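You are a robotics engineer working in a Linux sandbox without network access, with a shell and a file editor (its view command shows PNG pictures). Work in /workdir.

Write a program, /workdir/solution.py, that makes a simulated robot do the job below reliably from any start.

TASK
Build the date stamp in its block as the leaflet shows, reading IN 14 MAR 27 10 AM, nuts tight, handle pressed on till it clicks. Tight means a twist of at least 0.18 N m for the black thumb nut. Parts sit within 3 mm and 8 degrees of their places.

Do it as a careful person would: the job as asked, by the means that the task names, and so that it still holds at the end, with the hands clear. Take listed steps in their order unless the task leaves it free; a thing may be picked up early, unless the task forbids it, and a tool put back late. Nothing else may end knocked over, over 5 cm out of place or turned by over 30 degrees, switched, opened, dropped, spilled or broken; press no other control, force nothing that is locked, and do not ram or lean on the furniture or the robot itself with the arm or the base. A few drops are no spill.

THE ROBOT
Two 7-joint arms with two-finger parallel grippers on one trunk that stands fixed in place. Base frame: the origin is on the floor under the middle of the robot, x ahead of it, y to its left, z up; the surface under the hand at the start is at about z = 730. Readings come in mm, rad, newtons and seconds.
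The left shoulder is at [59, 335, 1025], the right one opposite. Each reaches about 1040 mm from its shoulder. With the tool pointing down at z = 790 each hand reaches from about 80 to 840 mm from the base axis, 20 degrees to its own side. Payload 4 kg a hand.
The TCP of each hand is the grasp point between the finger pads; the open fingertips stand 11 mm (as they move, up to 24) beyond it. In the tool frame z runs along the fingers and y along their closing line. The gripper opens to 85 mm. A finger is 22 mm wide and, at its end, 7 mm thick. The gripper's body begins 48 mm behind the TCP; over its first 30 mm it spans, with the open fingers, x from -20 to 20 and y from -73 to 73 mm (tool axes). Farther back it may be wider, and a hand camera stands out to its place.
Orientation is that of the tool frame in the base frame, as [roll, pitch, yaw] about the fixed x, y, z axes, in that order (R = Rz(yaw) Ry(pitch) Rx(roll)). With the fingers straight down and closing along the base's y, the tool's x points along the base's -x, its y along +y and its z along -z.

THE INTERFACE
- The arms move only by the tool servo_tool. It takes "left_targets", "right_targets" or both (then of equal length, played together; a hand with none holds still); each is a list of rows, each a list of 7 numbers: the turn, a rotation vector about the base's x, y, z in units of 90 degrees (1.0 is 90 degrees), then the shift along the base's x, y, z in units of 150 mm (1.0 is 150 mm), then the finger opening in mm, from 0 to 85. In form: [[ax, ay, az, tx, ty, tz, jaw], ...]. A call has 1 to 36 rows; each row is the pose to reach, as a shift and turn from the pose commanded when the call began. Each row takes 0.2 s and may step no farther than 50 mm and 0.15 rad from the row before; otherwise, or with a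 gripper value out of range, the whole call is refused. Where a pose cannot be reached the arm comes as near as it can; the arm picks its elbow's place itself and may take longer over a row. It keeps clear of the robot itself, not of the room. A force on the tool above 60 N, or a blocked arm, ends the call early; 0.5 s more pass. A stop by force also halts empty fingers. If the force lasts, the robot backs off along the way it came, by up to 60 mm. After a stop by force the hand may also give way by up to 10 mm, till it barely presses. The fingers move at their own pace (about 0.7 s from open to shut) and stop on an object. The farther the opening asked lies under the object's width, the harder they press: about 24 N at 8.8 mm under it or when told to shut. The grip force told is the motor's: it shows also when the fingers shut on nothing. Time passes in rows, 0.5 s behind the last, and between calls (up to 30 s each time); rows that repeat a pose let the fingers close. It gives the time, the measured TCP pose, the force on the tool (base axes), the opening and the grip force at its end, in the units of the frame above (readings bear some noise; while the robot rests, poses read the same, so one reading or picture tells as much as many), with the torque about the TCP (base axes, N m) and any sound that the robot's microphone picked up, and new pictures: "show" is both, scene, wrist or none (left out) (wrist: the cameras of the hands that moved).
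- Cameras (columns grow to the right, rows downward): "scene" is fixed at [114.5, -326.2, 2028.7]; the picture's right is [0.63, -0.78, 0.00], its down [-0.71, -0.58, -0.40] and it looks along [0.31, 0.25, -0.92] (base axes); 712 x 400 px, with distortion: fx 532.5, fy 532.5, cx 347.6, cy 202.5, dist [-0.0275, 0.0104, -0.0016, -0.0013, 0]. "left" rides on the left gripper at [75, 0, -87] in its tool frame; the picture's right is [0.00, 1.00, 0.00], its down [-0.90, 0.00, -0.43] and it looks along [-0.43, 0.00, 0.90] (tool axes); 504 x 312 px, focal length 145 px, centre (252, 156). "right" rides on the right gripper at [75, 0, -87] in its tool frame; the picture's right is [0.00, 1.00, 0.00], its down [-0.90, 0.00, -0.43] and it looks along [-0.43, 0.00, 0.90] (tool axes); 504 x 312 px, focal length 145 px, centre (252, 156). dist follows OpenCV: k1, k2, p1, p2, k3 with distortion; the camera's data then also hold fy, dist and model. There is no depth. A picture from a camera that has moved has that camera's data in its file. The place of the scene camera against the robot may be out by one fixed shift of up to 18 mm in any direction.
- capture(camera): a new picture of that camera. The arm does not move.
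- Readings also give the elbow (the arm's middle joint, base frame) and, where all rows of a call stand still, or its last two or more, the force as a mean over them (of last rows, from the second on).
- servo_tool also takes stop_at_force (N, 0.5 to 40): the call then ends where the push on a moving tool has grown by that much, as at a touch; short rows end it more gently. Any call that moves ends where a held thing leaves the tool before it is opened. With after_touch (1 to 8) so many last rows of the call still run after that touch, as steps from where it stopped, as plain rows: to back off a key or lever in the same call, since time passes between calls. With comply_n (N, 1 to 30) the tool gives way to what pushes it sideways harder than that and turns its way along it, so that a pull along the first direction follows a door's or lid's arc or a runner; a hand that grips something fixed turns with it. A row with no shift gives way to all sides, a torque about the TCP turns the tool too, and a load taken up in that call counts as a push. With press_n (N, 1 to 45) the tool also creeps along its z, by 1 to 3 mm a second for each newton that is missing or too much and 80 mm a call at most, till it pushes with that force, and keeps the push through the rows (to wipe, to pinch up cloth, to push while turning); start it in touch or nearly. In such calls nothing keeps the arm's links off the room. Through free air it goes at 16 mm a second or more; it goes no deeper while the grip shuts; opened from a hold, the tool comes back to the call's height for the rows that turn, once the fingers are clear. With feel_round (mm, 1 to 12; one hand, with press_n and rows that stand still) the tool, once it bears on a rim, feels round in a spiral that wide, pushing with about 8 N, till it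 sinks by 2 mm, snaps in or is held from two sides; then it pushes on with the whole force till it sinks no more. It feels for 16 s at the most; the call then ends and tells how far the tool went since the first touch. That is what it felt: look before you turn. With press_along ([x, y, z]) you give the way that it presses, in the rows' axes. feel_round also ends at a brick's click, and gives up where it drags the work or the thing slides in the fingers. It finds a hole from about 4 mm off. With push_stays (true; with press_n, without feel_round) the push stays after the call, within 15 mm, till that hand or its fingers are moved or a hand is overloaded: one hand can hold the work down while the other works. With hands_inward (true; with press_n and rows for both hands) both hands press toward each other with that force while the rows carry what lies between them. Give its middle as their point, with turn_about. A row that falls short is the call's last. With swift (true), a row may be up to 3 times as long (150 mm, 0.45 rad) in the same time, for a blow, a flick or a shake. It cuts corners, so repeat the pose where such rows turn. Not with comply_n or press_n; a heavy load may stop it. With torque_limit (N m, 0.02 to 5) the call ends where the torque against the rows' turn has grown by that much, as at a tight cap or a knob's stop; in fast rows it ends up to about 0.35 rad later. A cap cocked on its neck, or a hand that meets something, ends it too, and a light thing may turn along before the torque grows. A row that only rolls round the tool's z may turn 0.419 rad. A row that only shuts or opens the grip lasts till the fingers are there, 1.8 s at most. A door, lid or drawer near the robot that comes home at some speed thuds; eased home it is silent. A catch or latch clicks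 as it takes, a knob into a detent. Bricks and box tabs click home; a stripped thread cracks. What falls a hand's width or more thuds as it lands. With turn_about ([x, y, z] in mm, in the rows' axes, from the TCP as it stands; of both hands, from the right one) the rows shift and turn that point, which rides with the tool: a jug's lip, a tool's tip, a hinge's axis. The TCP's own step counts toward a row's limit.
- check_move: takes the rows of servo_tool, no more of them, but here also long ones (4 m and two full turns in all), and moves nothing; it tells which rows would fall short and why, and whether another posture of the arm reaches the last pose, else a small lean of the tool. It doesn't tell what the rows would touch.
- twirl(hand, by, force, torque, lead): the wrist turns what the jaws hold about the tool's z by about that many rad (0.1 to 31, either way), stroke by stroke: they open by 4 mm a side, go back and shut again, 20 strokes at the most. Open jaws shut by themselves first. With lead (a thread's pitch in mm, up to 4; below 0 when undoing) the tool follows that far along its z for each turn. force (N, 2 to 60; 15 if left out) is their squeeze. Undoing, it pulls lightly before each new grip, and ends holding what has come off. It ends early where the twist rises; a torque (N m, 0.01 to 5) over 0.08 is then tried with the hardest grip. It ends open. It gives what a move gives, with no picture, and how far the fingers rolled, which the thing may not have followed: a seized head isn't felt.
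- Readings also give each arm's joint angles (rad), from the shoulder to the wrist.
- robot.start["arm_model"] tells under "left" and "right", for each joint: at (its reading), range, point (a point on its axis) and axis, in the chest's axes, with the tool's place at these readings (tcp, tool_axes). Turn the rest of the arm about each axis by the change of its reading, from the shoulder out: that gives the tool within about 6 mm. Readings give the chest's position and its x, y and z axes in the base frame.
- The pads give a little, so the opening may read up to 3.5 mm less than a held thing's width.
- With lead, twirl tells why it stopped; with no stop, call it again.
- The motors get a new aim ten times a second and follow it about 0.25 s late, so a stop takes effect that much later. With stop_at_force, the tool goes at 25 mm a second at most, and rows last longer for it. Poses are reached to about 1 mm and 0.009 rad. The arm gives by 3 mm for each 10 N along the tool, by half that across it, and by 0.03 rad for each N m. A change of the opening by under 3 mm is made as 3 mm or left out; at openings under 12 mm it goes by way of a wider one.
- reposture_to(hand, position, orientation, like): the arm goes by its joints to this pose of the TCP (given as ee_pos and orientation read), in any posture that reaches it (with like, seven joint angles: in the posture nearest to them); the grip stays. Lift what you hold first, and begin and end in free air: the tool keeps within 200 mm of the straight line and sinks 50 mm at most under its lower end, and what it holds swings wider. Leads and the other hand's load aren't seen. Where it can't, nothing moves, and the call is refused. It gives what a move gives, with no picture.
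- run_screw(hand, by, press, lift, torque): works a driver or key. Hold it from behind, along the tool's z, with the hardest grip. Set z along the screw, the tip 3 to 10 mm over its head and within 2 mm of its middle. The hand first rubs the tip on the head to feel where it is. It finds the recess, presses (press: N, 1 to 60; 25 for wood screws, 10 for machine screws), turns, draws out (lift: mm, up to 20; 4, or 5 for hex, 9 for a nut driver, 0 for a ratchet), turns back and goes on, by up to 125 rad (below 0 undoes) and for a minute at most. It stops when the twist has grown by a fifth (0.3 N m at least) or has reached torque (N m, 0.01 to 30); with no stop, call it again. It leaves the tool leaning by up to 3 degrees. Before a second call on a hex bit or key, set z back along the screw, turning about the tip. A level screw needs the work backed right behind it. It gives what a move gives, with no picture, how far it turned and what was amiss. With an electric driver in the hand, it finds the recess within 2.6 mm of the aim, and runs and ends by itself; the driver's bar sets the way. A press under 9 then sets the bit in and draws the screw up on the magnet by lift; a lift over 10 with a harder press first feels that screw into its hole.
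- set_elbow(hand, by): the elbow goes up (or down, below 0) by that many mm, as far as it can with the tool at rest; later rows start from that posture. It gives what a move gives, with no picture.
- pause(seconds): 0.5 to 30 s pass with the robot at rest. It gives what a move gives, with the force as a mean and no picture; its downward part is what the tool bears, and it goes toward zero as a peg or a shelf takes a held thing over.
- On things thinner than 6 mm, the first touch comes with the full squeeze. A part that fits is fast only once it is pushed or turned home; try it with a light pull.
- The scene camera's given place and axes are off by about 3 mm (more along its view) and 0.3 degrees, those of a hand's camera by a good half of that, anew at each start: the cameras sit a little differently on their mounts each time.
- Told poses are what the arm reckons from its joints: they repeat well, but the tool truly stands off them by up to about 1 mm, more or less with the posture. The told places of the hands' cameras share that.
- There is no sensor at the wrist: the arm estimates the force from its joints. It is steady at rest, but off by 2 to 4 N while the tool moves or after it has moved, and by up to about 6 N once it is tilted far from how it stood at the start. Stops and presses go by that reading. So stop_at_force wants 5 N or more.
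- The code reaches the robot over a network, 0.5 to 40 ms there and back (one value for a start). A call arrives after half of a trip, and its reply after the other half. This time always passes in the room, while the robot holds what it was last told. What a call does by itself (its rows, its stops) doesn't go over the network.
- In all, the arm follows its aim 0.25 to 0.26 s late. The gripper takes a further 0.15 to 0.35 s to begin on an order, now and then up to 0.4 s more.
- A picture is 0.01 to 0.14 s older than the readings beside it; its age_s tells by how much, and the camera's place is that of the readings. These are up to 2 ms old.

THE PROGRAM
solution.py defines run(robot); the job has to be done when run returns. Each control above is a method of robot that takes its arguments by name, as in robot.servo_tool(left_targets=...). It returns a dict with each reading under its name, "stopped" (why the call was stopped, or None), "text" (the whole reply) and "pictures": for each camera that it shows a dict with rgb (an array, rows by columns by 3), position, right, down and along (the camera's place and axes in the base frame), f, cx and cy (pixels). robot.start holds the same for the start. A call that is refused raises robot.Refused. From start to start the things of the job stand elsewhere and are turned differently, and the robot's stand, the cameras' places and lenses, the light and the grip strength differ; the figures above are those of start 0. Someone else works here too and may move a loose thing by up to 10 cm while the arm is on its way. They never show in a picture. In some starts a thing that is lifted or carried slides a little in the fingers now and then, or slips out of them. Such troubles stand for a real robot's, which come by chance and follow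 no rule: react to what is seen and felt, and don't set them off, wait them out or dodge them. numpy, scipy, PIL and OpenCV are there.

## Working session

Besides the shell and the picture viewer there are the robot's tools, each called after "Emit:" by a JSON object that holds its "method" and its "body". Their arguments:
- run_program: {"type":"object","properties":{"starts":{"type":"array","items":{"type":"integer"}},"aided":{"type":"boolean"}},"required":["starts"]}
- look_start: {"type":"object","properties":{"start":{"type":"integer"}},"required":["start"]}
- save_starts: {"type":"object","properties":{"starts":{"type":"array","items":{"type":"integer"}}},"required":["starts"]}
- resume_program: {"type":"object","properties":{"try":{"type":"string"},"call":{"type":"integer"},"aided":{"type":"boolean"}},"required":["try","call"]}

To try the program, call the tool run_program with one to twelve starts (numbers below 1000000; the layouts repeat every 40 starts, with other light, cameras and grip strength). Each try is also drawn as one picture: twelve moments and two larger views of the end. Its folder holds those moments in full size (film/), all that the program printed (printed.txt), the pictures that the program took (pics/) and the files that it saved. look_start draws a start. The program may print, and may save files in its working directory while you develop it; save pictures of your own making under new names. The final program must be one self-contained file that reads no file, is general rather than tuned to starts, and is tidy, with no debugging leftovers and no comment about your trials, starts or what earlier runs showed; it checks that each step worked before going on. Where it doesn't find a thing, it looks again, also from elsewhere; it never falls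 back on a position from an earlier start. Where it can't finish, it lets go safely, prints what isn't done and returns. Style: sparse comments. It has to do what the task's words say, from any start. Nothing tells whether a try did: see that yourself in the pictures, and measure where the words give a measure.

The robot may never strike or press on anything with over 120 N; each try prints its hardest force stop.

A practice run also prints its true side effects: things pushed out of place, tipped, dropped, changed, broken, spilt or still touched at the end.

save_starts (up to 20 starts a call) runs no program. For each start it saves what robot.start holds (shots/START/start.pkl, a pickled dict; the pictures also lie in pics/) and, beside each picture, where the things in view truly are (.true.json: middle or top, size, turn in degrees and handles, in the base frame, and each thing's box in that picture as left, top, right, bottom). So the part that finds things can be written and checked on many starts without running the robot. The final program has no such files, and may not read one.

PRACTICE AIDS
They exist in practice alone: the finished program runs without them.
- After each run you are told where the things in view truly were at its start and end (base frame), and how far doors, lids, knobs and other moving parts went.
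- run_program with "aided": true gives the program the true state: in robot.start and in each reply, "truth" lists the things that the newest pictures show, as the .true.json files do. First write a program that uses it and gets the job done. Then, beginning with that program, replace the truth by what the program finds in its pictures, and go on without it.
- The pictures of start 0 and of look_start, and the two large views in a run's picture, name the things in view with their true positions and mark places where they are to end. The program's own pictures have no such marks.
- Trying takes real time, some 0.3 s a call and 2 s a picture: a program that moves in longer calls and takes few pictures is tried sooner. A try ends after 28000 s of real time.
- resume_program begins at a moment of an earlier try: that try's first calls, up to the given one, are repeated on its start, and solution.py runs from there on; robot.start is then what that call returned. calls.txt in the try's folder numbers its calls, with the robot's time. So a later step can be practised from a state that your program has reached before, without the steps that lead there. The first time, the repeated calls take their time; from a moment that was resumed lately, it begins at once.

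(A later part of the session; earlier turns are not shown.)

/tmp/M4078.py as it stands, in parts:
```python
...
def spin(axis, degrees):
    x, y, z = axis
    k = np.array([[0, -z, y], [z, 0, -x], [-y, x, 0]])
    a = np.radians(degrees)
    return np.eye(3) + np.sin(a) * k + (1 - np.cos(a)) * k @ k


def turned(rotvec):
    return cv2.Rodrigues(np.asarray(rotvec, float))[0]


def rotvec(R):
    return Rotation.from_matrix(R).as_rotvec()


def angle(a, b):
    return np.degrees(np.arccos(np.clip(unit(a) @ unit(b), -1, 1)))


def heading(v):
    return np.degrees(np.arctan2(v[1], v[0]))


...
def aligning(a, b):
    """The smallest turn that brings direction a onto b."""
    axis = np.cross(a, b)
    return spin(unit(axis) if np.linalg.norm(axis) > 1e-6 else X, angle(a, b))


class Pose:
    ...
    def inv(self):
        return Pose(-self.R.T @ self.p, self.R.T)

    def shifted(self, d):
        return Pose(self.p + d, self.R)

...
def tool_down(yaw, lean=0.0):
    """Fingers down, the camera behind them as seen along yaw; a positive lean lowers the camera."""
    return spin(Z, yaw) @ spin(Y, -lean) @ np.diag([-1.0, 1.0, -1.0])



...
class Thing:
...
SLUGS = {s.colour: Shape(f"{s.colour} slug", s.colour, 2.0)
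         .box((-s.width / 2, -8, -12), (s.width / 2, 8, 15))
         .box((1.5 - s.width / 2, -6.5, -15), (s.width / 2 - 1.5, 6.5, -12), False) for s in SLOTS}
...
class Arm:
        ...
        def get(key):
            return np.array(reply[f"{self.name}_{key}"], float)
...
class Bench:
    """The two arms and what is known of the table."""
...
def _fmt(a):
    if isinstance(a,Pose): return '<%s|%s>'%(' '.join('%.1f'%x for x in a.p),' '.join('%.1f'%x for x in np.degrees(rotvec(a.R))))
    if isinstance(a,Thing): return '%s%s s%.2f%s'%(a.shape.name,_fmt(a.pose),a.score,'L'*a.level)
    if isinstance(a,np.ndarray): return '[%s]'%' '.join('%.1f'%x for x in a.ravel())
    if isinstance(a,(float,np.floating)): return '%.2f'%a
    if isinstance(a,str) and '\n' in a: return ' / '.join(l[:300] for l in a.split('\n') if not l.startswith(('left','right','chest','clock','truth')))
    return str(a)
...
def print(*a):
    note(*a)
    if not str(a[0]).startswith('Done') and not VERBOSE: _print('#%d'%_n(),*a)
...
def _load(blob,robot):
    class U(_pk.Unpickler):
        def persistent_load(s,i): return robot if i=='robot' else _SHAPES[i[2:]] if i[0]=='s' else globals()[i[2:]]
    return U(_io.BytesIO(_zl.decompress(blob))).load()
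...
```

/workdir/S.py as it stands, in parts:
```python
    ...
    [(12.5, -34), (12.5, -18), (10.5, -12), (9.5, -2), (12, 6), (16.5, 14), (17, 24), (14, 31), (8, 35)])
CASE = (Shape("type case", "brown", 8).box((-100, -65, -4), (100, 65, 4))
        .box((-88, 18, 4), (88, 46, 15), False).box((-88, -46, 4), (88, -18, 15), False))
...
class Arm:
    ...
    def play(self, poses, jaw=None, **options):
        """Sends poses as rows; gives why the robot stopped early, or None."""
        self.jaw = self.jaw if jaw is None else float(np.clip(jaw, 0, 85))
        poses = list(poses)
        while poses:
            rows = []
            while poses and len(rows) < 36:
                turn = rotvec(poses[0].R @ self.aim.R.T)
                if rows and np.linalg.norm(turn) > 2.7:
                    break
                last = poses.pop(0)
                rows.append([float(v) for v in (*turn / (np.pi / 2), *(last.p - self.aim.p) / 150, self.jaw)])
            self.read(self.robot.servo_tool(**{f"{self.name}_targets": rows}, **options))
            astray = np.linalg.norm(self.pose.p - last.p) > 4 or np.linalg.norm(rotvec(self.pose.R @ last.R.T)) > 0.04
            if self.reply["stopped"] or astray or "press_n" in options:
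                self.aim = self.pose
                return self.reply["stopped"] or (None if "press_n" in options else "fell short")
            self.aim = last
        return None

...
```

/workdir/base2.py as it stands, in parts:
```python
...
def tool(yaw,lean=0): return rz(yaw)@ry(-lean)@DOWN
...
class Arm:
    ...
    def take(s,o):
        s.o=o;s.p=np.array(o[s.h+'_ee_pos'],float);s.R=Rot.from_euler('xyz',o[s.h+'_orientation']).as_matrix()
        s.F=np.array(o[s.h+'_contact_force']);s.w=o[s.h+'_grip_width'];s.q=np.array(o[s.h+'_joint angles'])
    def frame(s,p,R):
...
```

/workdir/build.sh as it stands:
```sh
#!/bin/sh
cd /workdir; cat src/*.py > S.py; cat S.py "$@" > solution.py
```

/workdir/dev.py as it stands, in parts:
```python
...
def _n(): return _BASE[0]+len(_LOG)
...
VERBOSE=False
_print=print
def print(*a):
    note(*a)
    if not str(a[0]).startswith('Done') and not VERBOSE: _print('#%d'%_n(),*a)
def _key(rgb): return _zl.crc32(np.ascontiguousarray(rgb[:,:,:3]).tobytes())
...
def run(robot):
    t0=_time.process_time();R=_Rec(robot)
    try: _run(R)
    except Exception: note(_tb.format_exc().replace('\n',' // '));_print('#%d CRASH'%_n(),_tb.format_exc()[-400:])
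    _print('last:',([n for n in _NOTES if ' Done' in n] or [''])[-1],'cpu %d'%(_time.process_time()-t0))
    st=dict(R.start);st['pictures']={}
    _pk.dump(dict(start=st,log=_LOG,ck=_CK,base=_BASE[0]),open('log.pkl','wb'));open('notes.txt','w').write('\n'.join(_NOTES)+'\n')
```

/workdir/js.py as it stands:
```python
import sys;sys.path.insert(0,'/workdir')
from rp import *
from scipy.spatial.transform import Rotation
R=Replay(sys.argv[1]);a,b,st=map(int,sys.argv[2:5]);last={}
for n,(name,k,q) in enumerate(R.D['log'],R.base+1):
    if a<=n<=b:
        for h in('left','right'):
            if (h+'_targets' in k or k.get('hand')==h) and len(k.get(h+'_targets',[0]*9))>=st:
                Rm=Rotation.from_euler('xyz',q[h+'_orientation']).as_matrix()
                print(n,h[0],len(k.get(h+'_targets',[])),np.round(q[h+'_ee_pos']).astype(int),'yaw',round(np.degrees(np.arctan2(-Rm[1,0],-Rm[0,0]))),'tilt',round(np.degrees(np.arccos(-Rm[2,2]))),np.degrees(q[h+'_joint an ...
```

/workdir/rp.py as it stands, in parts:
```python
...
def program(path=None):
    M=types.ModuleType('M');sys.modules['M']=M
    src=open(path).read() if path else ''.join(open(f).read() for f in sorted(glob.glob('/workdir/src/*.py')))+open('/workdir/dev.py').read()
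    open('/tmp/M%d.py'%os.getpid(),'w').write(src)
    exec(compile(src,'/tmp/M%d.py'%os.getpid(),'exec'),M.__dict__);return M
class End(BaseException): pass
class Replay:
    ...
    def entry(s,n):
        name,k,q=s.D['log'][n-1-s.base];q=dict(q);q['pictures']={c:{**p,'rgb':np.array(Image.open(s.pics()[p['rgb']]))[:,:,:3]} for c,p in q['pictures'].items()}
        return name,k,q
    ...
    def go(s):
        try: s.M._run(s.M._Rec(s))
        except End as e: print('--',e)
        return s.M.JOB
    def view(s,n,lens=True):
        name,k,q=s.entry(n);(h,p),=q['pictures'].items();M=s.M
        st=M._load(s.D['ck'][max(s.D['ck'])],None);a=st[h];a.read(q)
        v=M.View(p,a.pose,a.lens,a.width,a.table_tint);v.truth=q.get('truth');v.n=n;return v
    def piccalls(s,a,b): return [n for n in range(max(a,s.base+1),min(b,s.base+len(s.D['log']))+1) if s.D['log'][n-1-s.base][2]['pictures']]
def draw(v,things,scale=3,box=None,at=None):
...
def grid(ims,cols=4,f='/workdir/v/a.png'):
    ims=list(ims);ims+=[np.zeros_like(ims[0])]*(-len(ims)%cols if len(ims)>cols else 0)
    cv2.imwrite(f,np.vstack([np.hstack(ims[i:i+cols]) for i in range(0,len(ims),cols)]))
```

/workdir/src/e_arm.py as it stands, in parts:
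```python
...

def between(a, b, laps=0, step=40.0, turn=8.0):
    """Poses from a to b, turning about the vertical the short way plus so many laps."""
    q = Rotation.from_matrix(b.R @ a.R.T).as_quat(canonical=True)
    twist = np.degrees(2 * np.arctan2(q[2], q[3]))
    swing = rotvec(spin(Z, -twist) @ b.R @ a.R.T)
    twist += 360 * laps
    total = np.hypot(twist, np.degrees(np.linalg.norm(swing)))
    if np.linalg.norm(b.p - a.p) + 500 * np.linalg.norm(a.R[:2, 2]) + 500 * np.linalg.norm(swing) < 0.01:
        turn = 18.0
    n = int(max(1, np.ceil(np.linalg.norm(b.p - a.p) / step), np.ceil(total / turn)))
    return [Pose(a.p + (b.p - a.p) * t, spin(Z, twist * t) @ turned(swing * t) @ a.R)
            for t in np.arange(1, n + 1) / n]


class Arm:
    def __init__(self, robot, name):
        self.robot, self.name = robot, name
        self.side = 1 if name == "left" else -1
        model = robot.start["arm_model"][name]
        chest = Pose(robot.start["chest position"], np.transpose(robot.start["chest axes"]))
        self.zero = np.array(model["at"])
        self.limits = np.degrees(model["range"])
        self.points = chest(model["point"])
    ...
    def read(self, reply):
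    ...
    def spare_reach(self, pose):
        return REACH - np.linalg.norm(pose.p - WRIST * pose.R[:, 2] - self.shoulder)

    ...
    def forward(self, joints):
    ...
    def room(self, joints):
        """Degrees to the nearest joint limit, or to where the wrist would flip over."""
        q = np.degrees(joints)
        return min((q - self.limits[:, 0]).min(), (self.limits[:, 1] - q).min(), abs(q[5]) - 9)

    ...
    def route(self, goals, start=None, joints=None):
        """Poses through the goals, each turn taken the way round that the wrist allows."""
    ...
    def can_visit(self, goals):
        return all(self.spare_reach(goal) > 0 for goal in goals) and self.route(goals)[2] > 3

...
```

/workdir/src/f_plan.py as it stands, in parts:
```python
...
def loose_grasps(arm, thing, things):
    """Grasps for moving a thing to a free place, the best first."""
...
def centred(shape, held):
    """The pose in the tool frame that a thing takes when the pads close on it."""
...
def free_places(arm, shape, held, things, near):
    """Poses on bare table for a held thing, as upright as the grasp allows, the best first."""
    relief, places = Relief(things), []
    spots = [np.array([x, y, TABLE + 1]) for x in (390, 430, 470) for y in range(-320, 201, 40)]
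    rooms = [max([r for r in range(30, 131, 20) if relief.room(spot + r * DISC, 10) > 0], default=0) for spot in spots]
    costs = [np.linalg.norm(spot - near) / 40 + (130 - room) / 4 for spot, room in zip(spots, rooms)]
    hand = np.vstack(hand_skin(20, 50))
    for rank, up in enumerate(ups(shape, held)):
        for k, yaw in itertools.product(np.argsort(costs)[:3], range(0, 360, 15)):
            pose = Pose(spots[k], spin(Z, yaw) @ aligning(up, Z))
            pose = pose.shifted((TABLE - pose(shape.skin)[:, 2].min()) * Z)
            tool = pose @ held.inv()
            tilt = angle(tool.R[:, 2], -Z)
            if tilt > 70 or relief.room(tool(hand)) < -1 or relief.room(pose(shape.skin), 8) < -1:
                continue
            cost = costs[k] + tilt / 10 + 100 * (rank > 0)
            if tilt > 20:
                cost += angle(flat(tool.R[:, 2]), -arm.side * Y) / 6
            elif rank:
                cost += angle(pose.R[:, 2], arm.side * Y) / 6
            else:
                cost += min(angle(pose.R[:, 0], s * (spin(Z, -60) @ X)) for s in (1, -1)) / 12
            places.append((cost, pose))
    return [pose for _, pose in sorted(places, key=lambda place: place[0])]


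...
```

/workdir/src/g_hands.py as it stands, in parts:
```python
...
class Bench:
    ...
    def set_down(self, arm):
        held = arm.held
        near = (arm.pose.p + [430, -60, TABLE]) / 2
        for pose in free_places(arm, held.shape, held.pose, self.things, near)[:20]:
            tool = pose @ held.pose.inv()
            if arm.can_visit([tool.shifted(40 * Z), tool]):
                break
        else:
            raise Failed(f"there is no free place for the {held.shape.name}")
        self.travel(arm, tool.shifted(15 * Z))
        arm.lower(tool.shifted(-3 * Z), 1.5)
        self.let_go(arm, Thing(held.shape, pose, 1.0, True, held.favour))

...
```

```bash
cd /workdir && python3 - <<'EOF'
s=open('src/e_arm.py').read()
a=s.index("def between(");b=s.index("class Arm:")
s=s[:a]+'''def between(a, b, laps=0, step=40.0):
    """Poses from a to b, rolling about the tool's axis the short way plus so many laps."""
    swing = rotvec(aligning(a.R[:, 2], b.R[:, 2]))
    roll = heading((turned(swing) @ a.R).T @ b.R[:, 0]) + 360 * laps
    length, tilt = np.linalg.norm(b.p - a.p), np.degrees(np.linalg.norm(swing))
    turn = 18.0 if length + tilt < 0.01 else 8.0
    n = int(max(1, np.ceil(length / step), np.ceil(np.hypot(roll, tilt) / turn)))
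    return [Pose(a.p + (b.p - a.p) * t, turned(swing * t) @ a.R @ spin(Z, roll * t)) for t in np.arange(1, n + 1) / n]


'''+s[b:]
open('src/e_arm.py','w').write(s)
s=open('src/f_plan.py').read()
s=s.replace("cost += angle(pose.R[:, 2], arm.side * Y) / 6","cost += angle(pose.R[:, 2], -arm.side * Y) / 6")
s=s.replace('''    return [pose for _, pose in sorted(places, key=lambda place: place[0])]
''','''    places.sort(key=lambda place: place[0])
    return [pose for upright in (True, False) for pose in [p for _, p in places if (p.R[2, 2] > 0.99) == upright][:24]]
''')
open('src/f_plan.py','w').write(s)
s=open('src/g_hands.py').read()
s=s.replace("self.things, near)[:20]:","self.things, near):")
open('src/g_hands.py','w').write(s)
EOF
cat > /tmp/t.py <<'EOF'
import sys;sys.path.insert(0,'/workdir')
from rp import *
R=Replay('020_start3',330);M=R.M
J=M._load(R.D['ck'][321],None);rng=np.random.default_rng(0);th=[t for t in J['things'] if t.shape.name in('leaflet','block','type case','board')]
import time
for k in range(24):
    arm=J['left' if k%3 else 'right'];arm.read(R.D['start']);sh=M.SLUGS['blue'] if k%3 else M.HANDLE
    p=[rng.uniform(430,760),rng.uniform(230,330) if k%3 else rng.uniform(-560,-490),738 if k%3 else 746]
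    t=M.Thing(sh,M.Pose(p,M.spin(M.Z,rng.uniform(0,360))@M.spin(M.X,90)));arm.aim=arm.pose
    arm.joints=arm.route([M.Pose(t.pose.p+50*M.Z,M.tool_down(rng.uniform(0,360)))])[1];arm.aim=arm.forward(arm.joints)[0]
    t0=time.time();G=[g for g in M.loose_grasps(arm,t,th+[t])[:25]]
    g=next((g for g in G if arm.can_visit([g.tool.shifted(25*M.Z),g.tool])),None)
    if not g: print(arm.name,np.round(p),'no grasp',len(G));continue
    arm.joints=arm.route([g.tool.shifted(25*M.Z)])[1];arm.aim=g.tool.shifted(25*M.Z);held=M.centred(sh,g.tool.inv()@t.pose)
    P=M.free_places(arm,sh,held,th,(arm.aim.p+[430,-60,730])/2)
    i=next((i for i,q in enumerate(P) if arm.can_visit([(q@held.inv()).shifted(40*M.Z),q@held.inv()])),None)
    print(arm.name,np.round(p),G.index(g),round(g.cost),i,i is not None and (P[i].p.round(),P[i].R[2,2].round(),(P[i]@held.inv()).R[:,2]),round(time.time()-t0,1))
EOF
OMP_NUM_THREADS=1 python3 /tmp/t.py | sed 's/array//g;s/np.float64//'
```

```text
right [ 640. -541.  746.] no grasp 25
left [698. 321. 738.] 0 3 1 (([430., 160., 745.]), (1.0), ([ 0.  , -0.9 , -0.44])) 0.2
left [609. 324. 738.] 4 9 0 (([430., 120., 738.]), (0.0), ([ 0.,  0., -1.])) 0.3
right [ 713. -558.  746.] 0 2 0 (([ 430., -200.,  764.]), (1.0), ([ 0.  ,  0.9 , -0.44])) 0.3
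left [715. 284. 738.] 0 9 0 (([430., 120., 738.]), (0.0), ([ 0.,  0., -1.])) 0.2
left [439. 242. 738.] 4 9 0 (([430.,  80., 738.]), (0.0), ([ 0.,  0., -1.])) 0.3
right [ 633. -533.  746.] 0 2 0 (([ 430., -200.,  764.]), (1.0), ([ 0.  ,  0.9 , -0.44])) 0.4
left [656. 295. 738.] 4 9 0 (([430., 120., 738.]), (0.0), ([ 0.,  0., -1.])) 0.3
left [475. 302. 738.] 0 3 3 (([430., 120., 745.]), (1.0), ([ 0.23, -0.87, -0.44])) 0.3
right [ 590. -498.  746.] 0 3 0 (([ 430., -200.,  764.]), (1.0), ([ 0.  ,  0.9 , -0.44])) 0.3
left [619. 262. 738.] 0 3 3 (([430., 120., 745.]), (1.0), ([-0.23, -0.87, -0.44])) 0.4
left [559. 319. 738.] 0 3 3 (([430., 120., 745.]), (1.0), ([ 0.23, -0.87, -0.44])) 0.3
right [ 458. -502.  746.] 0 2 0 (([ 390., -280.,  764.]), (1.0), ([ 0.  ,  0.9 , -0.44])) 0.4
left [719. 236. 738.] 0 9 0 (([430.,  80., 738.]), (0.0), ([ 0.,  0., -1.])) 0.2
left [579. 310. 738.] 0 3 1 (([430., 160., 745.]), (1.0), ([-0.  , -0.9 , -0.44])) 0.2
right [ 564. -546.  746.] 0 2 0 (([ 390., -280.,  764.]), (1.0), ([ 0.  ,  0.9 , -0.44])) 0.3
left [529. 297. 738.] 0 3 0 (([430., 120., 745.]), (1.0), ([-0.  , -0.9 , -0.44])) 0.2
left [550. 241. 738.] 0 3 3 (([430.,  80., 745.]), (1.0), ([ 0.23, -0.87, -0.44])) 0.3
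right [ 575. -493.  746.] 0 2 0 (([ 430., -200.,  764.]), (1.0), ([ 0.  ,  0.9 , -0.44])) 0.3
left [635. 330. 738.] 0 3 1 (([430., 160., 745.]), (1.0), ([ 0.  , -0.9 , -0.44])) 0.2
left [680. 280. 738.] 0 3 2 (([430., 160., 745.]), (1.0), ([ 0.  , -0.9 , -0.44])) 0.3
right [ 567. -509.  746.] 0 3 0 (([ 430., -200.,  764.]), (1.0), ([ 0.  ,  0.9 , -0.44])) 0.4
left [468. 303. 738.] 0 3 2 (([430., 160., 745.]), (1.0), ([ 0.  , -0.9 , -0.44])) 0.2
left [435. 316. 738.] 0 3 0 (([430., 120., 745.]), (1.0), ([-0.  , -0.9 , -0.44])) 0.2
```

```bash
cd /workdir && python3 - <<'EOF'
s=open('src/e_arm.py').read()
s=s.replace("        return all(self.spare_reach(goal) > 0 for goal in goals) and self.route(goals)[2] > 3",
"        needed = min(3, self.room(self.joints) - 2)\n        return all(self.spare_reach(goal) > 0 for goal in goals) and self.route(goals)[2] > needed")
open('src/e_arm.py','w').write(s)
s=open('dev.py').read()
s=s.replace("    if not str(a[0]).startswith('Done') and not VERBOSE: _print('#%d'%_n(),*a)","    if str(a[0]).startswith('Gave') and not VERBOSE: _print('#%d'%_n(),str(a[0])[:80])")
s=s.replace("'cpu %d'%(_time.process_time()-t0))","'retries %d'%sum('Trying' in n for n in _NOTES))")
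s=s.replace("_tb.format_exc()[-400:]","_tb.format_exc()[-150:]")
open('dev.py','w').write(s)
EOF
cat > tr.sh <<'EOF'
#!/bin/sh
# troubles of a run batch
for d in /workdir/runs/$1*; do echo "== $(basename $d) $(grep Done $d/notes.txt | tail -1 | cut -c1-50)"; grep -E "Trying|Gave|Traceback" $d/notes.txt | sed 's/Trying again: //;s/Traceback.*\(.\{120\}\)$/TB \1/' | cut -c1-140 | head -${2:-6}; done
EOF
chmod +x tr.sh; ./build.sh dev.py && python3 -c "import solution"
```

```text
(no output)
```

Emit:
{"method": "run_program", "body": {"starts": [3,0,5,2], "aided": true}}

```text
start 3: the program ran to its end; ended at 359 s after 184 calls; force stops 0; side effects: none; picture: runs/021_start3/film.png
truly, at the start (base frame, mm): setting block middle [669.0, -119.0, 740.0], turned 6.0 degrees; stamp head middle [678.0, -455.0, 767.0], turned -159.0 degrees; red type slug middle [563.0, 149.0, 738.0], turned 90.0 degrees; white type slug middle [666.0, 186.0, 753.0], turned 2.0 degrees; yellow type slug middle [558.0, 30.0, 738.0], turned -94.0 degrees; blue type slug middle [753.0, 32.0, 738.0], turned -108.0 degrees; green type slug middle [556.0, 119.0, 736.0], turned 42.0 degrees; orange type slug middle [744.0, 214.0, 737.0], turned 40.0 degrees; clamp bar middle [577.0, -320.0, 748.0], turned 55.0 degrees; black thumb nut middle [720.0, -260.0, 736.0], turned -59.0 degrees; black thumb nut middle [756.0, -359.0, 741.0], turned -74.0 degrees; stamp handle middle [565.0, -445.0, 750.0], turned -108.0 degrees; yellow type slug middle [625.0, 162.0, 753.0], turned -90.0 degrees; orange type slug middle [625.0, 90.0, 753.0], turned -90.0 degrees; white type slug middle [689.0, 126.0, 753.0], turned -90.0 degrees; type case middle [657.0, 90.0, 739.0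], turned -90.0 degrees
truly, at the end (base frame, mm): setting block middle [669.0, -119.0, 740.0], turned 6.0 degrees; stamp head middle [669.0, -119.0, 769.0], turned 6.0 degrees; red type slug middle [563.0, 149.0, 738.0], turned 90.0 degrees; white type slug middle [666.0, 186.0, 753.0], turned 2.0 degrees; yellow type slug middle [558.0, 30.0, 738.0], turned -94.0 degrees; blue type slug middle [753.0, 32.0, 738.0], turned -108.0 degrees; green type slug middle [556.0, 119.0, 736.0], turned 42.0 degrees; orange type slug middle [744.0, 214.0, 737.0], turned 40.0 degrees; clamp bar middle [571.0, -315.0, 748.0], turned 54.0 degrees; black thumb nut middle [720.0, -260.0, 736.0], turned -59.0 degrees; black thumb nut middle [756.0, -359.0, 741.0], turned -74.0 degrees; stamp handle middle [565.0, -445.0, 751.0], turned -109.0 degrees; yellow t-shirt middle [630.0, 494.0, 762.0], its own corners (two of the hem, then the upper outer ends) [[551.0, 490.0, 731.0], [623.0, 499.0, 731.0], [679.0, 396.0, 731.0], [575.0, 571.0, 731.0]], the middle of its top edge [714.0, 472.0, 735.0], 21% lying open; stamp board middle [656.0, -383.0, 738.0], turned -90.0 degrees
#183 Gave up, as the head was not found. Not done: the head, the slug IN, the slug 14
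last: #30 Done: the block. retries 2

start 0: the program ran to its end; ended at 466 s after 252 calls; force stops 0; side effects: none; picture: runs/021_start0/film.png
truly, at the start (base frame, mm): setting block middle [584.0, -51.0, 740.0], turned -82.0 degrees; stamp head middle [597.0, -292.0, 771.0], turned -67.0 degrees; red type slug middle [587.0, 320.0, 736.0], turned -154.0 degrees; yellow type slug middle [508.0, 245.0, 740.0], turned -63.0 degrees; blue type slug middle [504.0, 172.0, 738.0], turned -99.0 degrees; green type slug middle [545.0, 287.0, 753.0], turned -39.0 degrees; orange type slug middle [605.0, 165.0, 753.0], turned -18.0 degrees; clamp bar middle [652.0, -268.0, 756.0], turned -67.0 degrees; black thumb nut middle [517.0, -283.0, 744.0], turned 43.0 degrees; black thumb nut middle [687.0, -376.0, 736.0], turned 95.0 degrees; stamp handle middle [516.0, -385.0, 751.0], turned -157.0 degrees; yellow type slug middle [575.0, 262.0, 753.0], turned -90.0 degrees; orange type slug middle [575.0, 190.0, 753.0], turned -90.0 degrees; white type slug middle [639.0, 226.0, 753.0], turned -90.0 degrees; type case middle [607.0, 190.0, 739.0], turned -90.0 degrees; green type slug middle [639.0, 154.0, 753.0], turned -90.0 degrees
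truly, at the end (base frame, mm): setting block middle [584.0, -51.0, 740.0], turned -82.0 degrees; stamp head middle [585.0, -51.0, 769.0], turned -81.0 degrees; red type slug middle [578.0, -7.0, 759.0], turned -81.0 degrees; white type slug middle [695.0, 82.0, 738.0], turned -143.0 degrees; yellow type slug middle [508.0, 245.0, 740.0], turned -63.0 degrees; blue type slug middle [504.0, 172.0, 738.0], turned -99.0 degrees; green type slug middle [545.0, 287.0, 753.0], turned -39.0 degrees; orange type slug middle [605.0, 165.0, 753.0], turned -18.0 degrees; clamp bar middle [652.0, -268.0, 756.0], turned -67.0 degrees; black thumb nut middle [517.0, -283.0, 744.0], turned 43.0 degrees; black thumb nut middle [687.0, -376.0, 736.0], turned 95.0 degrees; stamp handle middle [513.0, -380.0, 751.0], turned 156.0 degrees; yellow t-shirt middle [580.0, 594.0, 762.0], its own corners (two of the hem, then the upper outer ends) [[501.0, 590.0, 731.0], [573.0, 599.0, 731.0], [629.0, 496.0, 731.0], [525.0, 671.0, 731.0]], the middle of its top edge [664.0, 572.0, 735.0], 21% lying open; yellow type slug middle [575.0, 262.0, 753.0], turned -90.0 degrees; stamp board middle [592.0, -294.0, 738.0], turned -67.0 degrees; orange type slug middle [575.0, 190.0, 753.0], turned -90.0 degrees
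#251 Gave up, as the red slug was not found. Not done: the slug IN, the slug 14, the 
last: #71 Done: the head. retries 2

start 5: the program ran to its end; ended at 1086 s after 703 calls; force stops 0; side effects: none; picture: runs/021_start5/film.png
truly, at the start (base frame, mm): setting block middle [610.0, -85.0, 740.0], turned -8.0 degrees; stamp head middle [662.0, -320.0, 771.0], turned -90.0 degrees; red type slug middle [558.0, 81.0, 736.0], turned -156.0 degrees; white type slug middle [661.0, 107.0, 753.0], turned -91.0 degrees; yellow type slug middle [577.0, 194.0, 742.0], turned 106.0 degrees; blue type slug middle [649.0, 274.0, 737.0], turned 65.0 degrees; green type slug middle [731.0, 262.0, 736.0], turned -134.0 degrees; orange type slug middle [552.0, 122.0, 737.0], turned 113.0 degrees; clamp bar middle [722.0, -320.0, 756.0], turned -90.0 degrees; black thumb nut middle [761.0, -378.0, 738.0], turned -93.0 degrees; black thumb nut middle [581.0, -211.0, 738.0], turned -100.0 degrees; stamp handle middle [581.0, -299.0, 754.0], turned -102.0 degrees; orange type slug middle [625.0, 140.0, 753.0], turned -90.0 degrees; yellow type slug middle [625.0, 212.0, 753.0], turned -90.0 degrees; type case middle [657.0, 140.0, 739.0], turned -90.0 degrees; white type slug middle [689.0, 176.0, 753.0], turned -90.0 degrees
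truly, at the end (base frame, mm): setting block middle [610.0, -85.0, 740.0], turned -8.0 degrees; stamp head middle [611.0, -85.0, 769.0], turned -8.0 degrees; red type slug middle [566.0, -79.0, 759.0], turned -8.0 degrees; white type slug middle [583.0, -81.0, 759.0], turned -7.0 degrees; yellow type slug middle [602.0, -84.0, 759.0], turned -8.0 degrees; blue type slug middle [622.0, -86.0, 759.0], turned -8.0 degrees; green type slug middle [638.0, -89.0, 759.0], turned -8.0 degrees; orange type slug middle [390.0, 39.0, 737.0], turned -90.0 degrees; clamp bar middle [722.0, -320.0, 756.0], turned -90.0 degrees; black thumb nut middle [761.0, -378.0, 738.0], turned -93.0 degrees; black thumb nut middle [581.0, -211.0, 738.0], turned -100.0 degrees; stamp handle middle [587.0, -301.0, 753.0], turned -28.0 degrees; orange type slug middle [625.0, 140.0, 753.0], turned -90.0 degrees; type case middle [657.0, 140.0, 739.0], turned -90.0 degrees; yellow type slug middle [625.0, 212.0, 753.0], turned -90.0 degrees; green type slug middle [689.0, 104.0, 753.0], turned -90.0 degrees
#703 CRASH e RuntimeError('step takes too long')
                                    ^^^^^^^^^^^^^^^^^^^^^^^^^^^^^^^^^^^^^^^^^
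RuntimeError: step takes too long

last: #442 Done: the slug 10. retries 2

start 2: the program ran to its end; ended at 1101 s after 676 calls; force stops 0; side effects: stamp nut1 is still touched; picture: runs/021_start2/film.png
truly, at the start (base frame, mm): setting block middle [661.0, -77.0, 740.0], turned -92.0 degrees; stamp head middle [605.0, -356.0, 771.0], turned 95.0 degrees; red type slug middle [544.0, 183.0, 753.0], turned -153.0 degrees; white type slug middle [705.0, 136.0, 738.0], turned 86.0 degrees; yellow type slug middle [609.0, 67.0, 753.0], turned -13.0 degrees; blue type slug middle [608.0, 118.0, 753.0], turned -32.0 degrees; green type slug middle [639.0, 212.0, 753.0], turned -90.0 degrees; orange type slug middle [702.0, 40.0, 738.0], turned 86.0 degrees; clamp bar middle [513.0, -320.0, 748.0], turned 126.0 degrees; black thumb nut middle [545.0, -248.0, 744.0], turned -87.0 degrees; black thumb nut middle [713.0, -394.0, 741.0], turned 46.0 degrees; stamp handle middle [487.0, -471.0, 745.0], turned 36.0 degrees; yellow type slug middle [575.0, 212.0, 753.0], turned -90.0 degrees; orange type slug middle [575.0, 140.0, 753.0], turned -90.0 degrees; white type slug middle [639.0, 176.0, 753.0], turned -90.0 degrees; type case middle [607.0, 140.0, 739.0], turned -90.0 degrees
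truly, at the end (base frame, mm): setting block middle [603.0, -102.0, 740.0], turned -94.0 degrees; stamp head middle [603.0, -101.0, 769.0], turned -94.0 degrees; orange type slug middle [600.0, -145.0, 759.0], turned -94.0 degrees; clamp bar middle [603.0, -101.0, 784.0], turned -94.0 degrees; black thumb nut middle [545.0, -248.0, 744.0], turned -87.0 degrees; black thumb nut middle [369.0, -479.0, 929.0], turned 143.0 degrees; stamp handle middle [487.0, -471.0, 745.0], turned 36.0 degrees; yellow t-shirt middle [580.0, 545.0, 762.0], its own corners (two of the hem, then the upper outer ends) [[501.0, 540.0, 731.0], [573.0, 549.0, 731.0], [629.0, 446.0, 731.0], [525.0, 621.0, 731.0]], the middle of its top edge [663.0, 522.0, 735.0], 21% lying open; stamp board middle [607.0, -312.0, 738.0], turned -87.0 degrees; orange type slug middle [575.0, 140.0, 753.0], turned -90.0 degrees
#675 Gave up, as it kept going wrong. Not done: the left nut, the right nut, tighteni
last: #653 Done: the clamp bar. retries 10
```

```bash
cd /workdir; ./tr.sh 021; n() { grep -v "elbow\|CHECK" runs/$1/notes.txt | awk -v a=$2 -v b=$3 '{k=substr($1,2)+0; if(k>=a&&k<=b) print}' | cut -c1-190; }; n 021_start3 30 130; n 021_start0 115 200; cat > n.sh <<'EOF'
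#!/bin/sh
grep -v "elbow\|CHECK" /workdir/runs/$1*/notes.txt | awk -v a=$2 -v b=$3 '{k=substr($1,2)+0; if(k>=a&&k<=b) print}' | grep -E "${4:-.}" | cut -c1-${W:-190}
EOF
chmod +x n.sh
```

```text
== 021_start0 #71 Done: the head.
#119 the red slug slipped out of the fingers.
#184 the red slug slipped out of the fingers.
#251 Gave up, as the red slug was not found. Not done: the slug IN, the slug 14, the slug MAR, the slug 27, the slug 10, the slug AM, the cl
== 021_start2 #653 Done: the clamp bar.
#153 the red slug has slid in the fingers.
#180 the red slug has slid in the fingers.
#207 the red slug has slid in the fingers.
#675 there is no free place for the nut.
#675 there is no free place for the nut.
#675 there is no free place for the nut.
== 021_start3 #30 Done: the block.
#53 the head slipped out of the fingers.
#115 the head slipped out of the fingers.
#183 Gave up, as the head was not found. Not done: the head, the slug IN, the slug 14, the slug MAR, the slug 27, the slug 10, the slug AM, 
== 021_start5 #442 Done: the slug 10.
#674 the left arm did not arrive (fell short).
#691 the left arm did not arrive (fell short).
#703 TB /                                     ^^^^^^^^^^^^^^^^^^^^^^^^^^^^^^^^^^^^^^^^^ // RuntimeError: step takes too long // 
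#30 examined right block<668.9 -118.4 740.0|0.0 0.0 6.1> s0.43L -> block<668.7 -119.0 740.0|-0.0 -0.0 6.0> s0.62L
#30 Done: the block.
#44 examined right head<678.9 -453.1 749.1|1.7 9.3 -158.4> s0.75 -> head<678.1 -452.8 750.7|1.5 12.0 -158.4> s0.71
#51 gripped right head<0.5 -0.0 20.1|0.0 -177.4 -0.0> s0.71 0.68 34.00 34.00 <0.4 0.4 -0.0|0.1 0.0 0.1> 
#53 Trying again: the head slipped out of the fingers.
#75 examined right head<606.1 -376.3 750.7|4.9 -3.7 176.3> s0.71 -> head<606.5 -376.4 751.1|4.7 -5.4 176.2> s0.63
#82 gripped right head<0.9 -0.0 20.0|0.0 177.1 0.0> s0.63 0.28 34.00 34.00 <0.9 -0.3 -0.1|0.3 0.3 -0.1> 
#99 examined right head<430.0 -200.0 738.0|0.0 0.0 120.0> s1.00L -> head<429.6 -200.7 738.0|0.0 -0.0 120.1> s0.62L
#106 gripped right head<0.3 0.0 22.1|-180.0 0.0 0.4> s0.62L 0 34.00 34.00 <0.2 0.1 0.5|-0.1 0.2 0.1> 
#109 hover head <-0.0 0.0 22.8|179.1 0.1 17.6> <0.3 0.0 22.1|-180.0 0.0 0.4> 0.66 <-0.1 -0.1 -0.0|0.0 0.0 -0.1> 0.76
#115 Trying again: the head slipped out of the fingers.
#117 gripped right red slug<-3.0 0.0 30.0|180.0 -0.0 0.5> s0.68L 0 16.00 16.00 <0.1 -0.2 -0.1|-0.1 -0.3 -0.1> 
#119 Trying again: the red slug slipped out of the fingers.
#138 examined right red slug<461.7 -54.4 736.0|0.4 90.0 -0.4> s0.79L -> red slug<461.7 -54.2 736.0|0.3 90.0 -0.3> s0.75L
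#145 gripped right red slug<-2.2 -0.0 25.8|-152.8 -0.0 -95.1> s0.75L 4.47 16.00 16.00 <0.2 -0.4 0.4|0.1 0.2 0.2> 
#163 examined right red slug<390.0 -80.0 745.0|0.0 0.0 105.0> s1.00L -> red slug<389.6 -79.3 745.0|0.0 0.0 103.9> s0.71L
#171 gripped right red slug<-3.1 -0.0 30.2|-180.0 0.0 0.2> s0.71L 0 16.00 16.40 <-0.2 0.7 0.1|0.0 0.1 -0.3> 
#177 hover red slug <-0.4 0.0 30.4|-180.0 -0.0 1.9> <-3.1 -0.0 30.2|-180.0 0.0 0.2> 0.34 <-0.4 -0.1 -0.0|0.0 0.0 0.0> 0.80
#184 Trying again: the red slug slipped out of the fingers.
```

```bash
cd /workdir && cat > cl.py <<'EOF'
"""cl.py RUN a b [truthname]: calls"""
from rp import *
R=Replay(sys.argv[1]);a,b=map(int,sys.argv[2:4])
for n in range(a,b+1):
    name,k,q=R.D['log'][n-1-R.base];h=k.get('hand') or ('left' if 'left_targets' in k else 'right')
    o={x:y for x,y in k.items() if x!='hand' and not x.endswith('targets')}
    T=[(t['centre'],t['tilt'],t['yaw']) for t in q.get('truth') or [] if len(sys.argv)>4 and sys.argv[4] in t['name']] if q['pictures'] else ''
    print(n,h[0],len(k.get(h+'_targets',[])) or name,o or '',np.array(q[h+'_ee_pos']),'F',np.round(q[h+'_contact_force']),'w',q[h+'_grip_width'],(q['stopped'] or '').replace('stopped in ','').replace(h+' hand','')[:45],q.get('heard',''),T)
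EOF
python3 cl.py 021_start3 50 53 head;python3 cl.py 021_start3 106 115 head; python3 cl.py 021_start0 117 119 red;  python3 cl.py 021_start0 171 184 red; cat > /tmp/t.py <<'EOF'
import sys;sys.path.insert(0,'/workdir')
from rp import *
ims=[]
for run,ns in(('021_start3',(106,109)),('021_start0',(171,177)),('021_start2',(146,153,174,180))):
    R=Replay(run)
    for n in ns:
        n=R.piccalls(n-4,n)[-1];v=R.view(n);ims.append(draw(v,[],3,55,v.tool([0,0,25])))
grid(ims)
EOF
python3 /tmp/t.py; ./n.sh 021_start2 140 240 "hover|gripped|confirm"
```

```text
50 r 1  [ 678.6 -455.3  770.6] F [ 0.  2. -1.] w 34.0   
51 r 1 {'show': 'wrist'} [ 678.6 -455.3  770.6] F [-0.  2. -1.] w 34.0   [([678.0, -455.0, 767.0], 7, -159.0)]
52 r 1  [ 679.3 -455.7  796.2] F [ 1.  3. -3.] w 34.0   
53 r 14  [ 565.2 -338.6  815. ] F [2. 2. 0.] w 0.0 row 7 (): the held thing left the tool; the c  
106 r 1 {'show': 'wrist'} [ 429.6 -200.9  760.1] F [ 0.  1. -2.] w 34.0   [([430.0, -201.0, 755.0], 0, 120.0)]
107 r 1  [ 429.6 -201.8  784.9] F [ 2. -1. -6.] w 34.0   
108 r 17  [ 669.1 -119.1  786.7] F [ 3.  2. -3.] w 34.0   
109 r 1 {'show': 'wrist'} [ 668.8 -119.3  786.2] F [ 4.  2. -1.] w 0.0 row 1 (): the held thing left the tool; the c  [([669.0, -119.0, 769.0], 0, 6.0)]
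110 r 1  [ 669.  -119.1  784.6] F [1. 2. 3.] w 0.0   
111 r 1  [ 669.  -119.2  784.6] F [1. 2. 4.] w 0.0   
112 r 1  [ 669.  -119.2  784.6] F [1. 2. 4.] w 0.0   
113 r 1  [ 669.  -119.2  784.6] F [1. 2. 3.] w 0.0   
114 r 1  [ 668.9 -119.2  784.6] F [3. 2. 3.] w 0.0   
115 r 10 {'stop_at_force': 6} [ 668.  -118.7  784.6] F [ 3.  2. -0.] w 0.0 row 6 (): the force on the tool changed by as  
117 r 1 {'show': 'wrist'} [392.3 -77.2 775. ] F [1. 0. 0.] w 16.0   [([391.0, -80.0, 745.0], 1, 75.0)]
118 r 1  [392.2 -77.2 800.1] F [ 1.  1. -0.] w 16.0   
119 r 21  [448.7 -56.7 849.4] F [ 1. -1.  1.] w 0.0 row 9 (): the held thing left the tool; the c  
171 r 1 {'show': 'wrist'} [388.2 -76.4 775.3] F [-1. -0.  3.] w 16.4   [([389.0, -79.0, 745.0], 2, 105.0)]
172 r 1  [388.9 -76.3 800.2] F [1. 2. 1.] w 16.4   
173 r 22  [547.2 -21.5 849.4] F [-0. -0.  0.] w 16.4   
174 r 4  [578.2 -10.3 849.2] F [ 1. -1.  2.] w 16.4   
175 r set_elbow {'by': 41.73244738400581} [578.5 -10.1 849.2] F [ 1. -1.  1.] w 16.4   
176 r 2  [578.9 -10.1 807.9] F [ 2. -2. -1.] w 15.6   
177 r 1 {'show': 'wrist'} [578.8 -10.4 808.2] F [ 2. -2. -1.] w 0.0 row 1 (): the held thing left the tool; the c  [([578.0, -7.0, 759.0], 0, -81.0)]
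178 r 1  [579.1  -9.9 804. ] F [ 1. -1.  0.] w 0.0   
179 r 1  [578.2 -10.9 804. ] F [ 1. -1.  0.] w 0.0   
180 r 1  [579.1 -10.  804.4] F [ 1. -1.  0.] w 0.0   
181 r 1  [579.  -10.1 804.3] F [ 1. -1.  0.] w 0.0   
182 r 1  [578.5  -9.6 803.8] F [ 1. -1.  0.] w 0.0   
183 r 17 {'stop_at_force': 6} [578.2  -9.6 798. ] F [ 0. -0. -0.] w 0.0 row 12 (): the force on the tool changed by a  
184 r 11 {'stop_at_force': 6} [578.2  -9.6 798. ] F [-0. -0. -0.] w 0.0 row 6 (): the force on the tool changed by as  
#149 gripped right red slug<-2.9 0.0 29.3|180.0 0.0 -0.2> s0.72L 0 16.00 16.00 <0.0 -0.5 -0.8|0.1 0.1 -0.1> 
#153 hover red slug <-1.1 -0.0 29.4|-179.9 0.0 4.3> <-2.9 0.0 29.3|180.0 0.0 -0.2> 0.25 <-0.1 -0.0 -0.0|0.0 0.0 -0.0> 0.82
#176 gripped right red slug<-2.9 0.0 30.2|180.0 0.0 -0.2> s0.69L 0 16.00 16.00 <0.0 -0.1 0.1|0.1 0.1 -0.4> 
#180 hover red slug <-2.7 -0.1 30.3|180.0 -0.0 1.1> <-2.9 0.0 30.2|180.0 0.0 -0.2> 0.27 <-0.2 -0.0 -0.0|0.0 0.0 -0.2> 0.81
#201 gripped right red slug<-3.0 -0.0 30.1|-180.0 0.0 -0.2> s0.69L 0 16.00 16.00 <0.0 0.5 0.0|0.3 -0.1 -0.2> 
#207 hover red slug <-1.4 -0.1 30.2|180.0 -0.0 -3.9> <-3.0 -0.0 30.1|-180.0 0.0 -0.2> 0.22 <-0.2 -0.1 -0.0|0.0 0.0 -0.2> 0.82
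#228 gripped right red slug<-2.7 -0.0 30.3|-180.0 0.0 0.3> s0.69L 0 16.00 16.00 <0.2 -0.1 0.2|0.2 0.2 -0.1> 
#234 hover red slug <-2.9 -0.1 30.4|180.0 -0.0 1.2> <-2.7 -0.0 30.3|-180.0 0.0 0.3> 0.31 <-0.2 -0.1 -0.0|0.0 0.0 -0.1> 0.83
```

View /workdir/v/a.png

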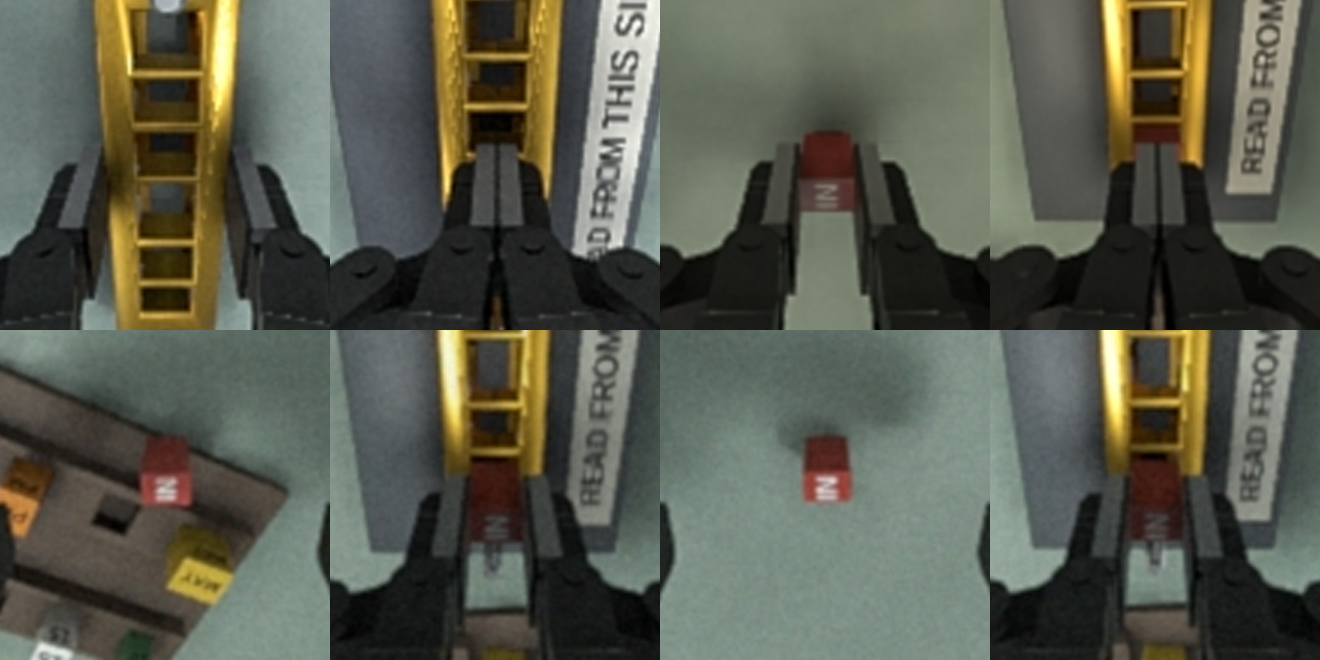

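```bash
cd /workdir && export OMP_NUM_THREADS=1; W=170 ./n.sh 021_start5 442 703 "exam|gripped|Try" | head -14; ./n.sh 021_start2 653 676 | head -4; python3 cl.py 021_start5 673 674;  python3 js.py 021_start5 668 674 0 | cut -c1-110; cat > /tmp/t.py <<'EOF'
import sys;sys.path.insert(0,'/workdir')
from rp import *
R=Replay('021_start2',660,own=True);M=R.M;M.VERBOSE=False
fp=M.free_places
def f(arm,shape,held,things,near):
    P=fp(arm,shape,held,things,near);print(len(P),M._fmt(held),M._fmt(arm.aim),np.degrees(arm.joints))
    for p in P[:30:3]:
        t=p@held.inv();r=arm.route([t.shifted(40*M.Z),t]);print(p.p,p.R[:,2],t.R[:,2],np.degrees(r[1]).round(),round(r[2]))
    raise End('x')
M.free_places=f
R.go()
EOF
python3 /tmp/t.py
```

```text
#461 examined left orange slug<552.8 121.3 738.0|64.7 -76.0 -76.0> s0.71L -> orange slug<552.4 121.9 737.9|-121.5 8.5 120.4> s0.66
#468 gripped left orange slug<5.1 -0.0 18.5|0.0 -89.7 -0.0> s0.66 9.18 16.00 16.40 <0.1 0.5 -0.5|0.2 -0.0 -0.1> 
#487 examined left orange slug<430.0 80.0 737.0|69.3 69.3 -69.3> s1.00L -> orange slug<429.7 80.4 737.8|71.1 70.6 -67.7> s0.68
#494 gripped left orange slug<4.5 -0.0 19.0|0.0 -88.1 -0.0> s0.68 9.05 16.00 16.00 <-0.4 -0.4 0.0|-0.1 -0.4 0.1> 
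#515 examined left orange slug<390.0 40.0 737.0|69.3 69.3 -69.3> s1.00L -> orange slug<389.9 39.9 737.0|69.3 69.3 -69.3> s0.62L
#522 gripped left orange slug<5.3 0.0 18.9|0.0 -90.1 0.0> s0.62L 9.00 16.00 16.00 <0.3 0.7 -0.2|0.1 -0.1 0.2> 
#542 examined left orange slug<390.0 40.0 737.0|69.3 69.3 -69.3> s1.00L -> orange slug<389.2 39.7 737.0|69.8 68.9 -69.8> s0.60L
#549 gripped left orange slug<4.4 -0.0 18.4|0.0 -89.9 -0.0> s0.60L 9.00 16.00 16.00 <-0.6 0.4 -0.7|0.2 0.1 -0.0> 
#569 examined left orange slug<390.0 40.0 737.0|69.3 69.3 -69.3> s1.00L -> orange slug<390.3 40.7 738.0|-0.5 -127.0 127.0> s0.60L
#576 gripped left orange slug<5.3 -0.0 19.3|69.2 -69.2 -69.3> s0.60L 9.00 14.00 16.00 <0.2 0.1 0.2|0.1 0.1 -0.0> 
#596 examined left orange slug<390.0 40.0 738.0|-0.0 -127.3 127.3> s1.00L -> orange slug<389.5 39.4 738.0|69.9 69.6 -69.2> s0.67
#603 gripped left orange slug<5.5 0.0 19.2|0.0 -89.3 0.0> s0.67 9.00 16.00 16.00 <0.4 0.5 0.2|-0.1 0.1 0.1> 
#624 examined left orange slug<390.0 40.0 737.0|69.3 69.3 -69.3> s1.00L -> orange slug<389.5 39.9 737.0|69.9 68.9 -69.9> s0.64L
#631 gripped left orange slug<4.4 -0.0 19.1|0.0 -90.1 -0.0> s0.64L 9.00 16.00 16.00 <-0.6 -0.2 0.0|0.2 -0.1 -0.2> 
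#653 confirm clamp bar <-0.4 -0.1 -0.3|-0.2 0.2 0.2> 0.53
#653 head <0.1 -0.1 -0.0|-0.0 -0.0 0.1> 0.49
#653 Done: the clamp bar.
#667 examined right nut<712.6 -394.8 740.5|-13.0 49.9 -6.7> s0.57 -> nut<712.5 -394.8 741.7|-13.7 49.9 -4.2> s0.45
673 l 1 {'show': 'wrist'} [389.8  40.  781.7] F [-0.  2.  1.] w 85.2   []
674 l 5  [390.   40.5 781.6] F [0. 1. 1.] w 85.2   
668 l 2 [390  40 782] yaw 180 tilt 0 [   9   52  -53  106 -125  -51   91] el [ 388  288 1286] w 85.2 
669 l 0 [390  40 782] yaw 180 tilt 0 [  25   42  -25  107 -153  -37  114] el [ 316  219 1340] w 85.2 
670 l 1 [390  40 782] yaw 180 tilt 0 [  25   42  -25  107 -153  -37  114] el [ 316  219 1340] w 85.2 
671 l 1 [390  40 782] yaw 180 tilt 0 [  25   42  -25  107 -153  -37  114] el [ 316  219 1340] w 85.2 
672 l 6 [391  40 782] yaw 90 tilt 0 [   1   69  -76  106 -108  -72  169] el [ 449  334 1184] w 85.2 
673 l 1 [390  40 782] yaw 90 tilt 0 [   1   69  -76  106 -108  -72  169] el [ 449  333 1185] w 85.2 
674 l 5 [390  40 782] yaw 77 tilt 0 [   1   90 -100  106  -93  -99  175] el [ 481  336 1034] w 85.2 
0 <0.3 -0.0 20.8|153.9 23.5 74.3> <712.5 -394.8 788.1|178.8 20.6 0.0> [-11.8   62.62 -16.27  52.6   16.1   66.81  10.6 ]
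-- x
```

```bash
cd /workdir && export OMP_NUM_THREADS=1; cat > /tmp/t.py <<'EOF'
import sys;sys.path.insert(0,'/workdir')
from rp import *
for run in('021_start5','021_start2','021_start0','021_start3'):
  R=Replay(run)
  for h in('left','right'):
    s=[q[h+'_joint angles'][5]>0 for _,_,q in R.D['log']];print(run,h,[i+2 for i in range(len(s)-1) if s[i]!=s[i+1]])
R=Replay('021_start5',445,own=True,stop=500);M=R.M;M.VERBOSE=False
ff=M.Bench.first_feasible
def f(self,arm,grasps,*a):
    print(R.n,np.degrees(arm.joints).round())
    for g in grasps[:5]:
        r=arm.route([g.tool.shifted(25*M.Z),g.tool]);print(round(g.cost,1),g.tool.R[:,2],g.tool.R[2,0].round(1),np.degrees(r[1]).round(),round(r[2]))
    return ff(self,arm,grasps,*a)
M.Bench.first_feasible=f
R.go()
EOF
python3 /tmp/t.py
```

```text
021_start5 left [393]
021_start5 right []
021_start2 left []
021_start2 right []
021_start0 left []
021_start0 right []
021_start3 left []
021_start3 right []
461 [  20.   47.   -4.   87. -175.  -46.   73.]
4.0 [ 0.44 -0.04 -0.9 ] -0.4 [  38.   43.   13.  118. -208.    4.    8.] -33
5.5 [ 0.6  -0.08 -0.8 ] -0.6 [ 25.  47.  -9. 126. -37. -34. 199.] -27
6.9 [ 0.44 -0.04 -0.9 ] -0.4 [  38.   43.   13.  118. -208.    4.    8.] -33
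8.5 [ 0.6  -0.08 -0.8 ] -0.6 [ 25.  47.  -9. 126. -36. -34. 199.] -27
9.2 [ 0.01  0.04 -1.  ] 0.0 [  10.   53.  -25.   87. -150.  -48.  143.] 2
487 [  32.   40.   -3.  106. -176.  -35.  -38.]
5.4 [ 0.01  0.6  -0.8 ] -0.6 [  69.   65.   36.   77. -186.  -72. -130.] -11
8.3 [ 0.01  0.6  -0.8 ] -0.6 [  69.   65.   36.   77. -186.  -72. -130.] -11
9.0 [ 0.01  0.   -1.  ] 0.0 [  18.   46.  -25.  106. -148.  -35.   26.] 1
9.0 [ 0.01  0.   -1.  ] -0.0 [   6.   53.  -45.  105. -127.  -46.  189.] -16
10.6 [ 0.01  0.21 -0.98] 0.2 [  29.   49.  -20.   97. -147.  -49.   22.] 2
-- end of log
```

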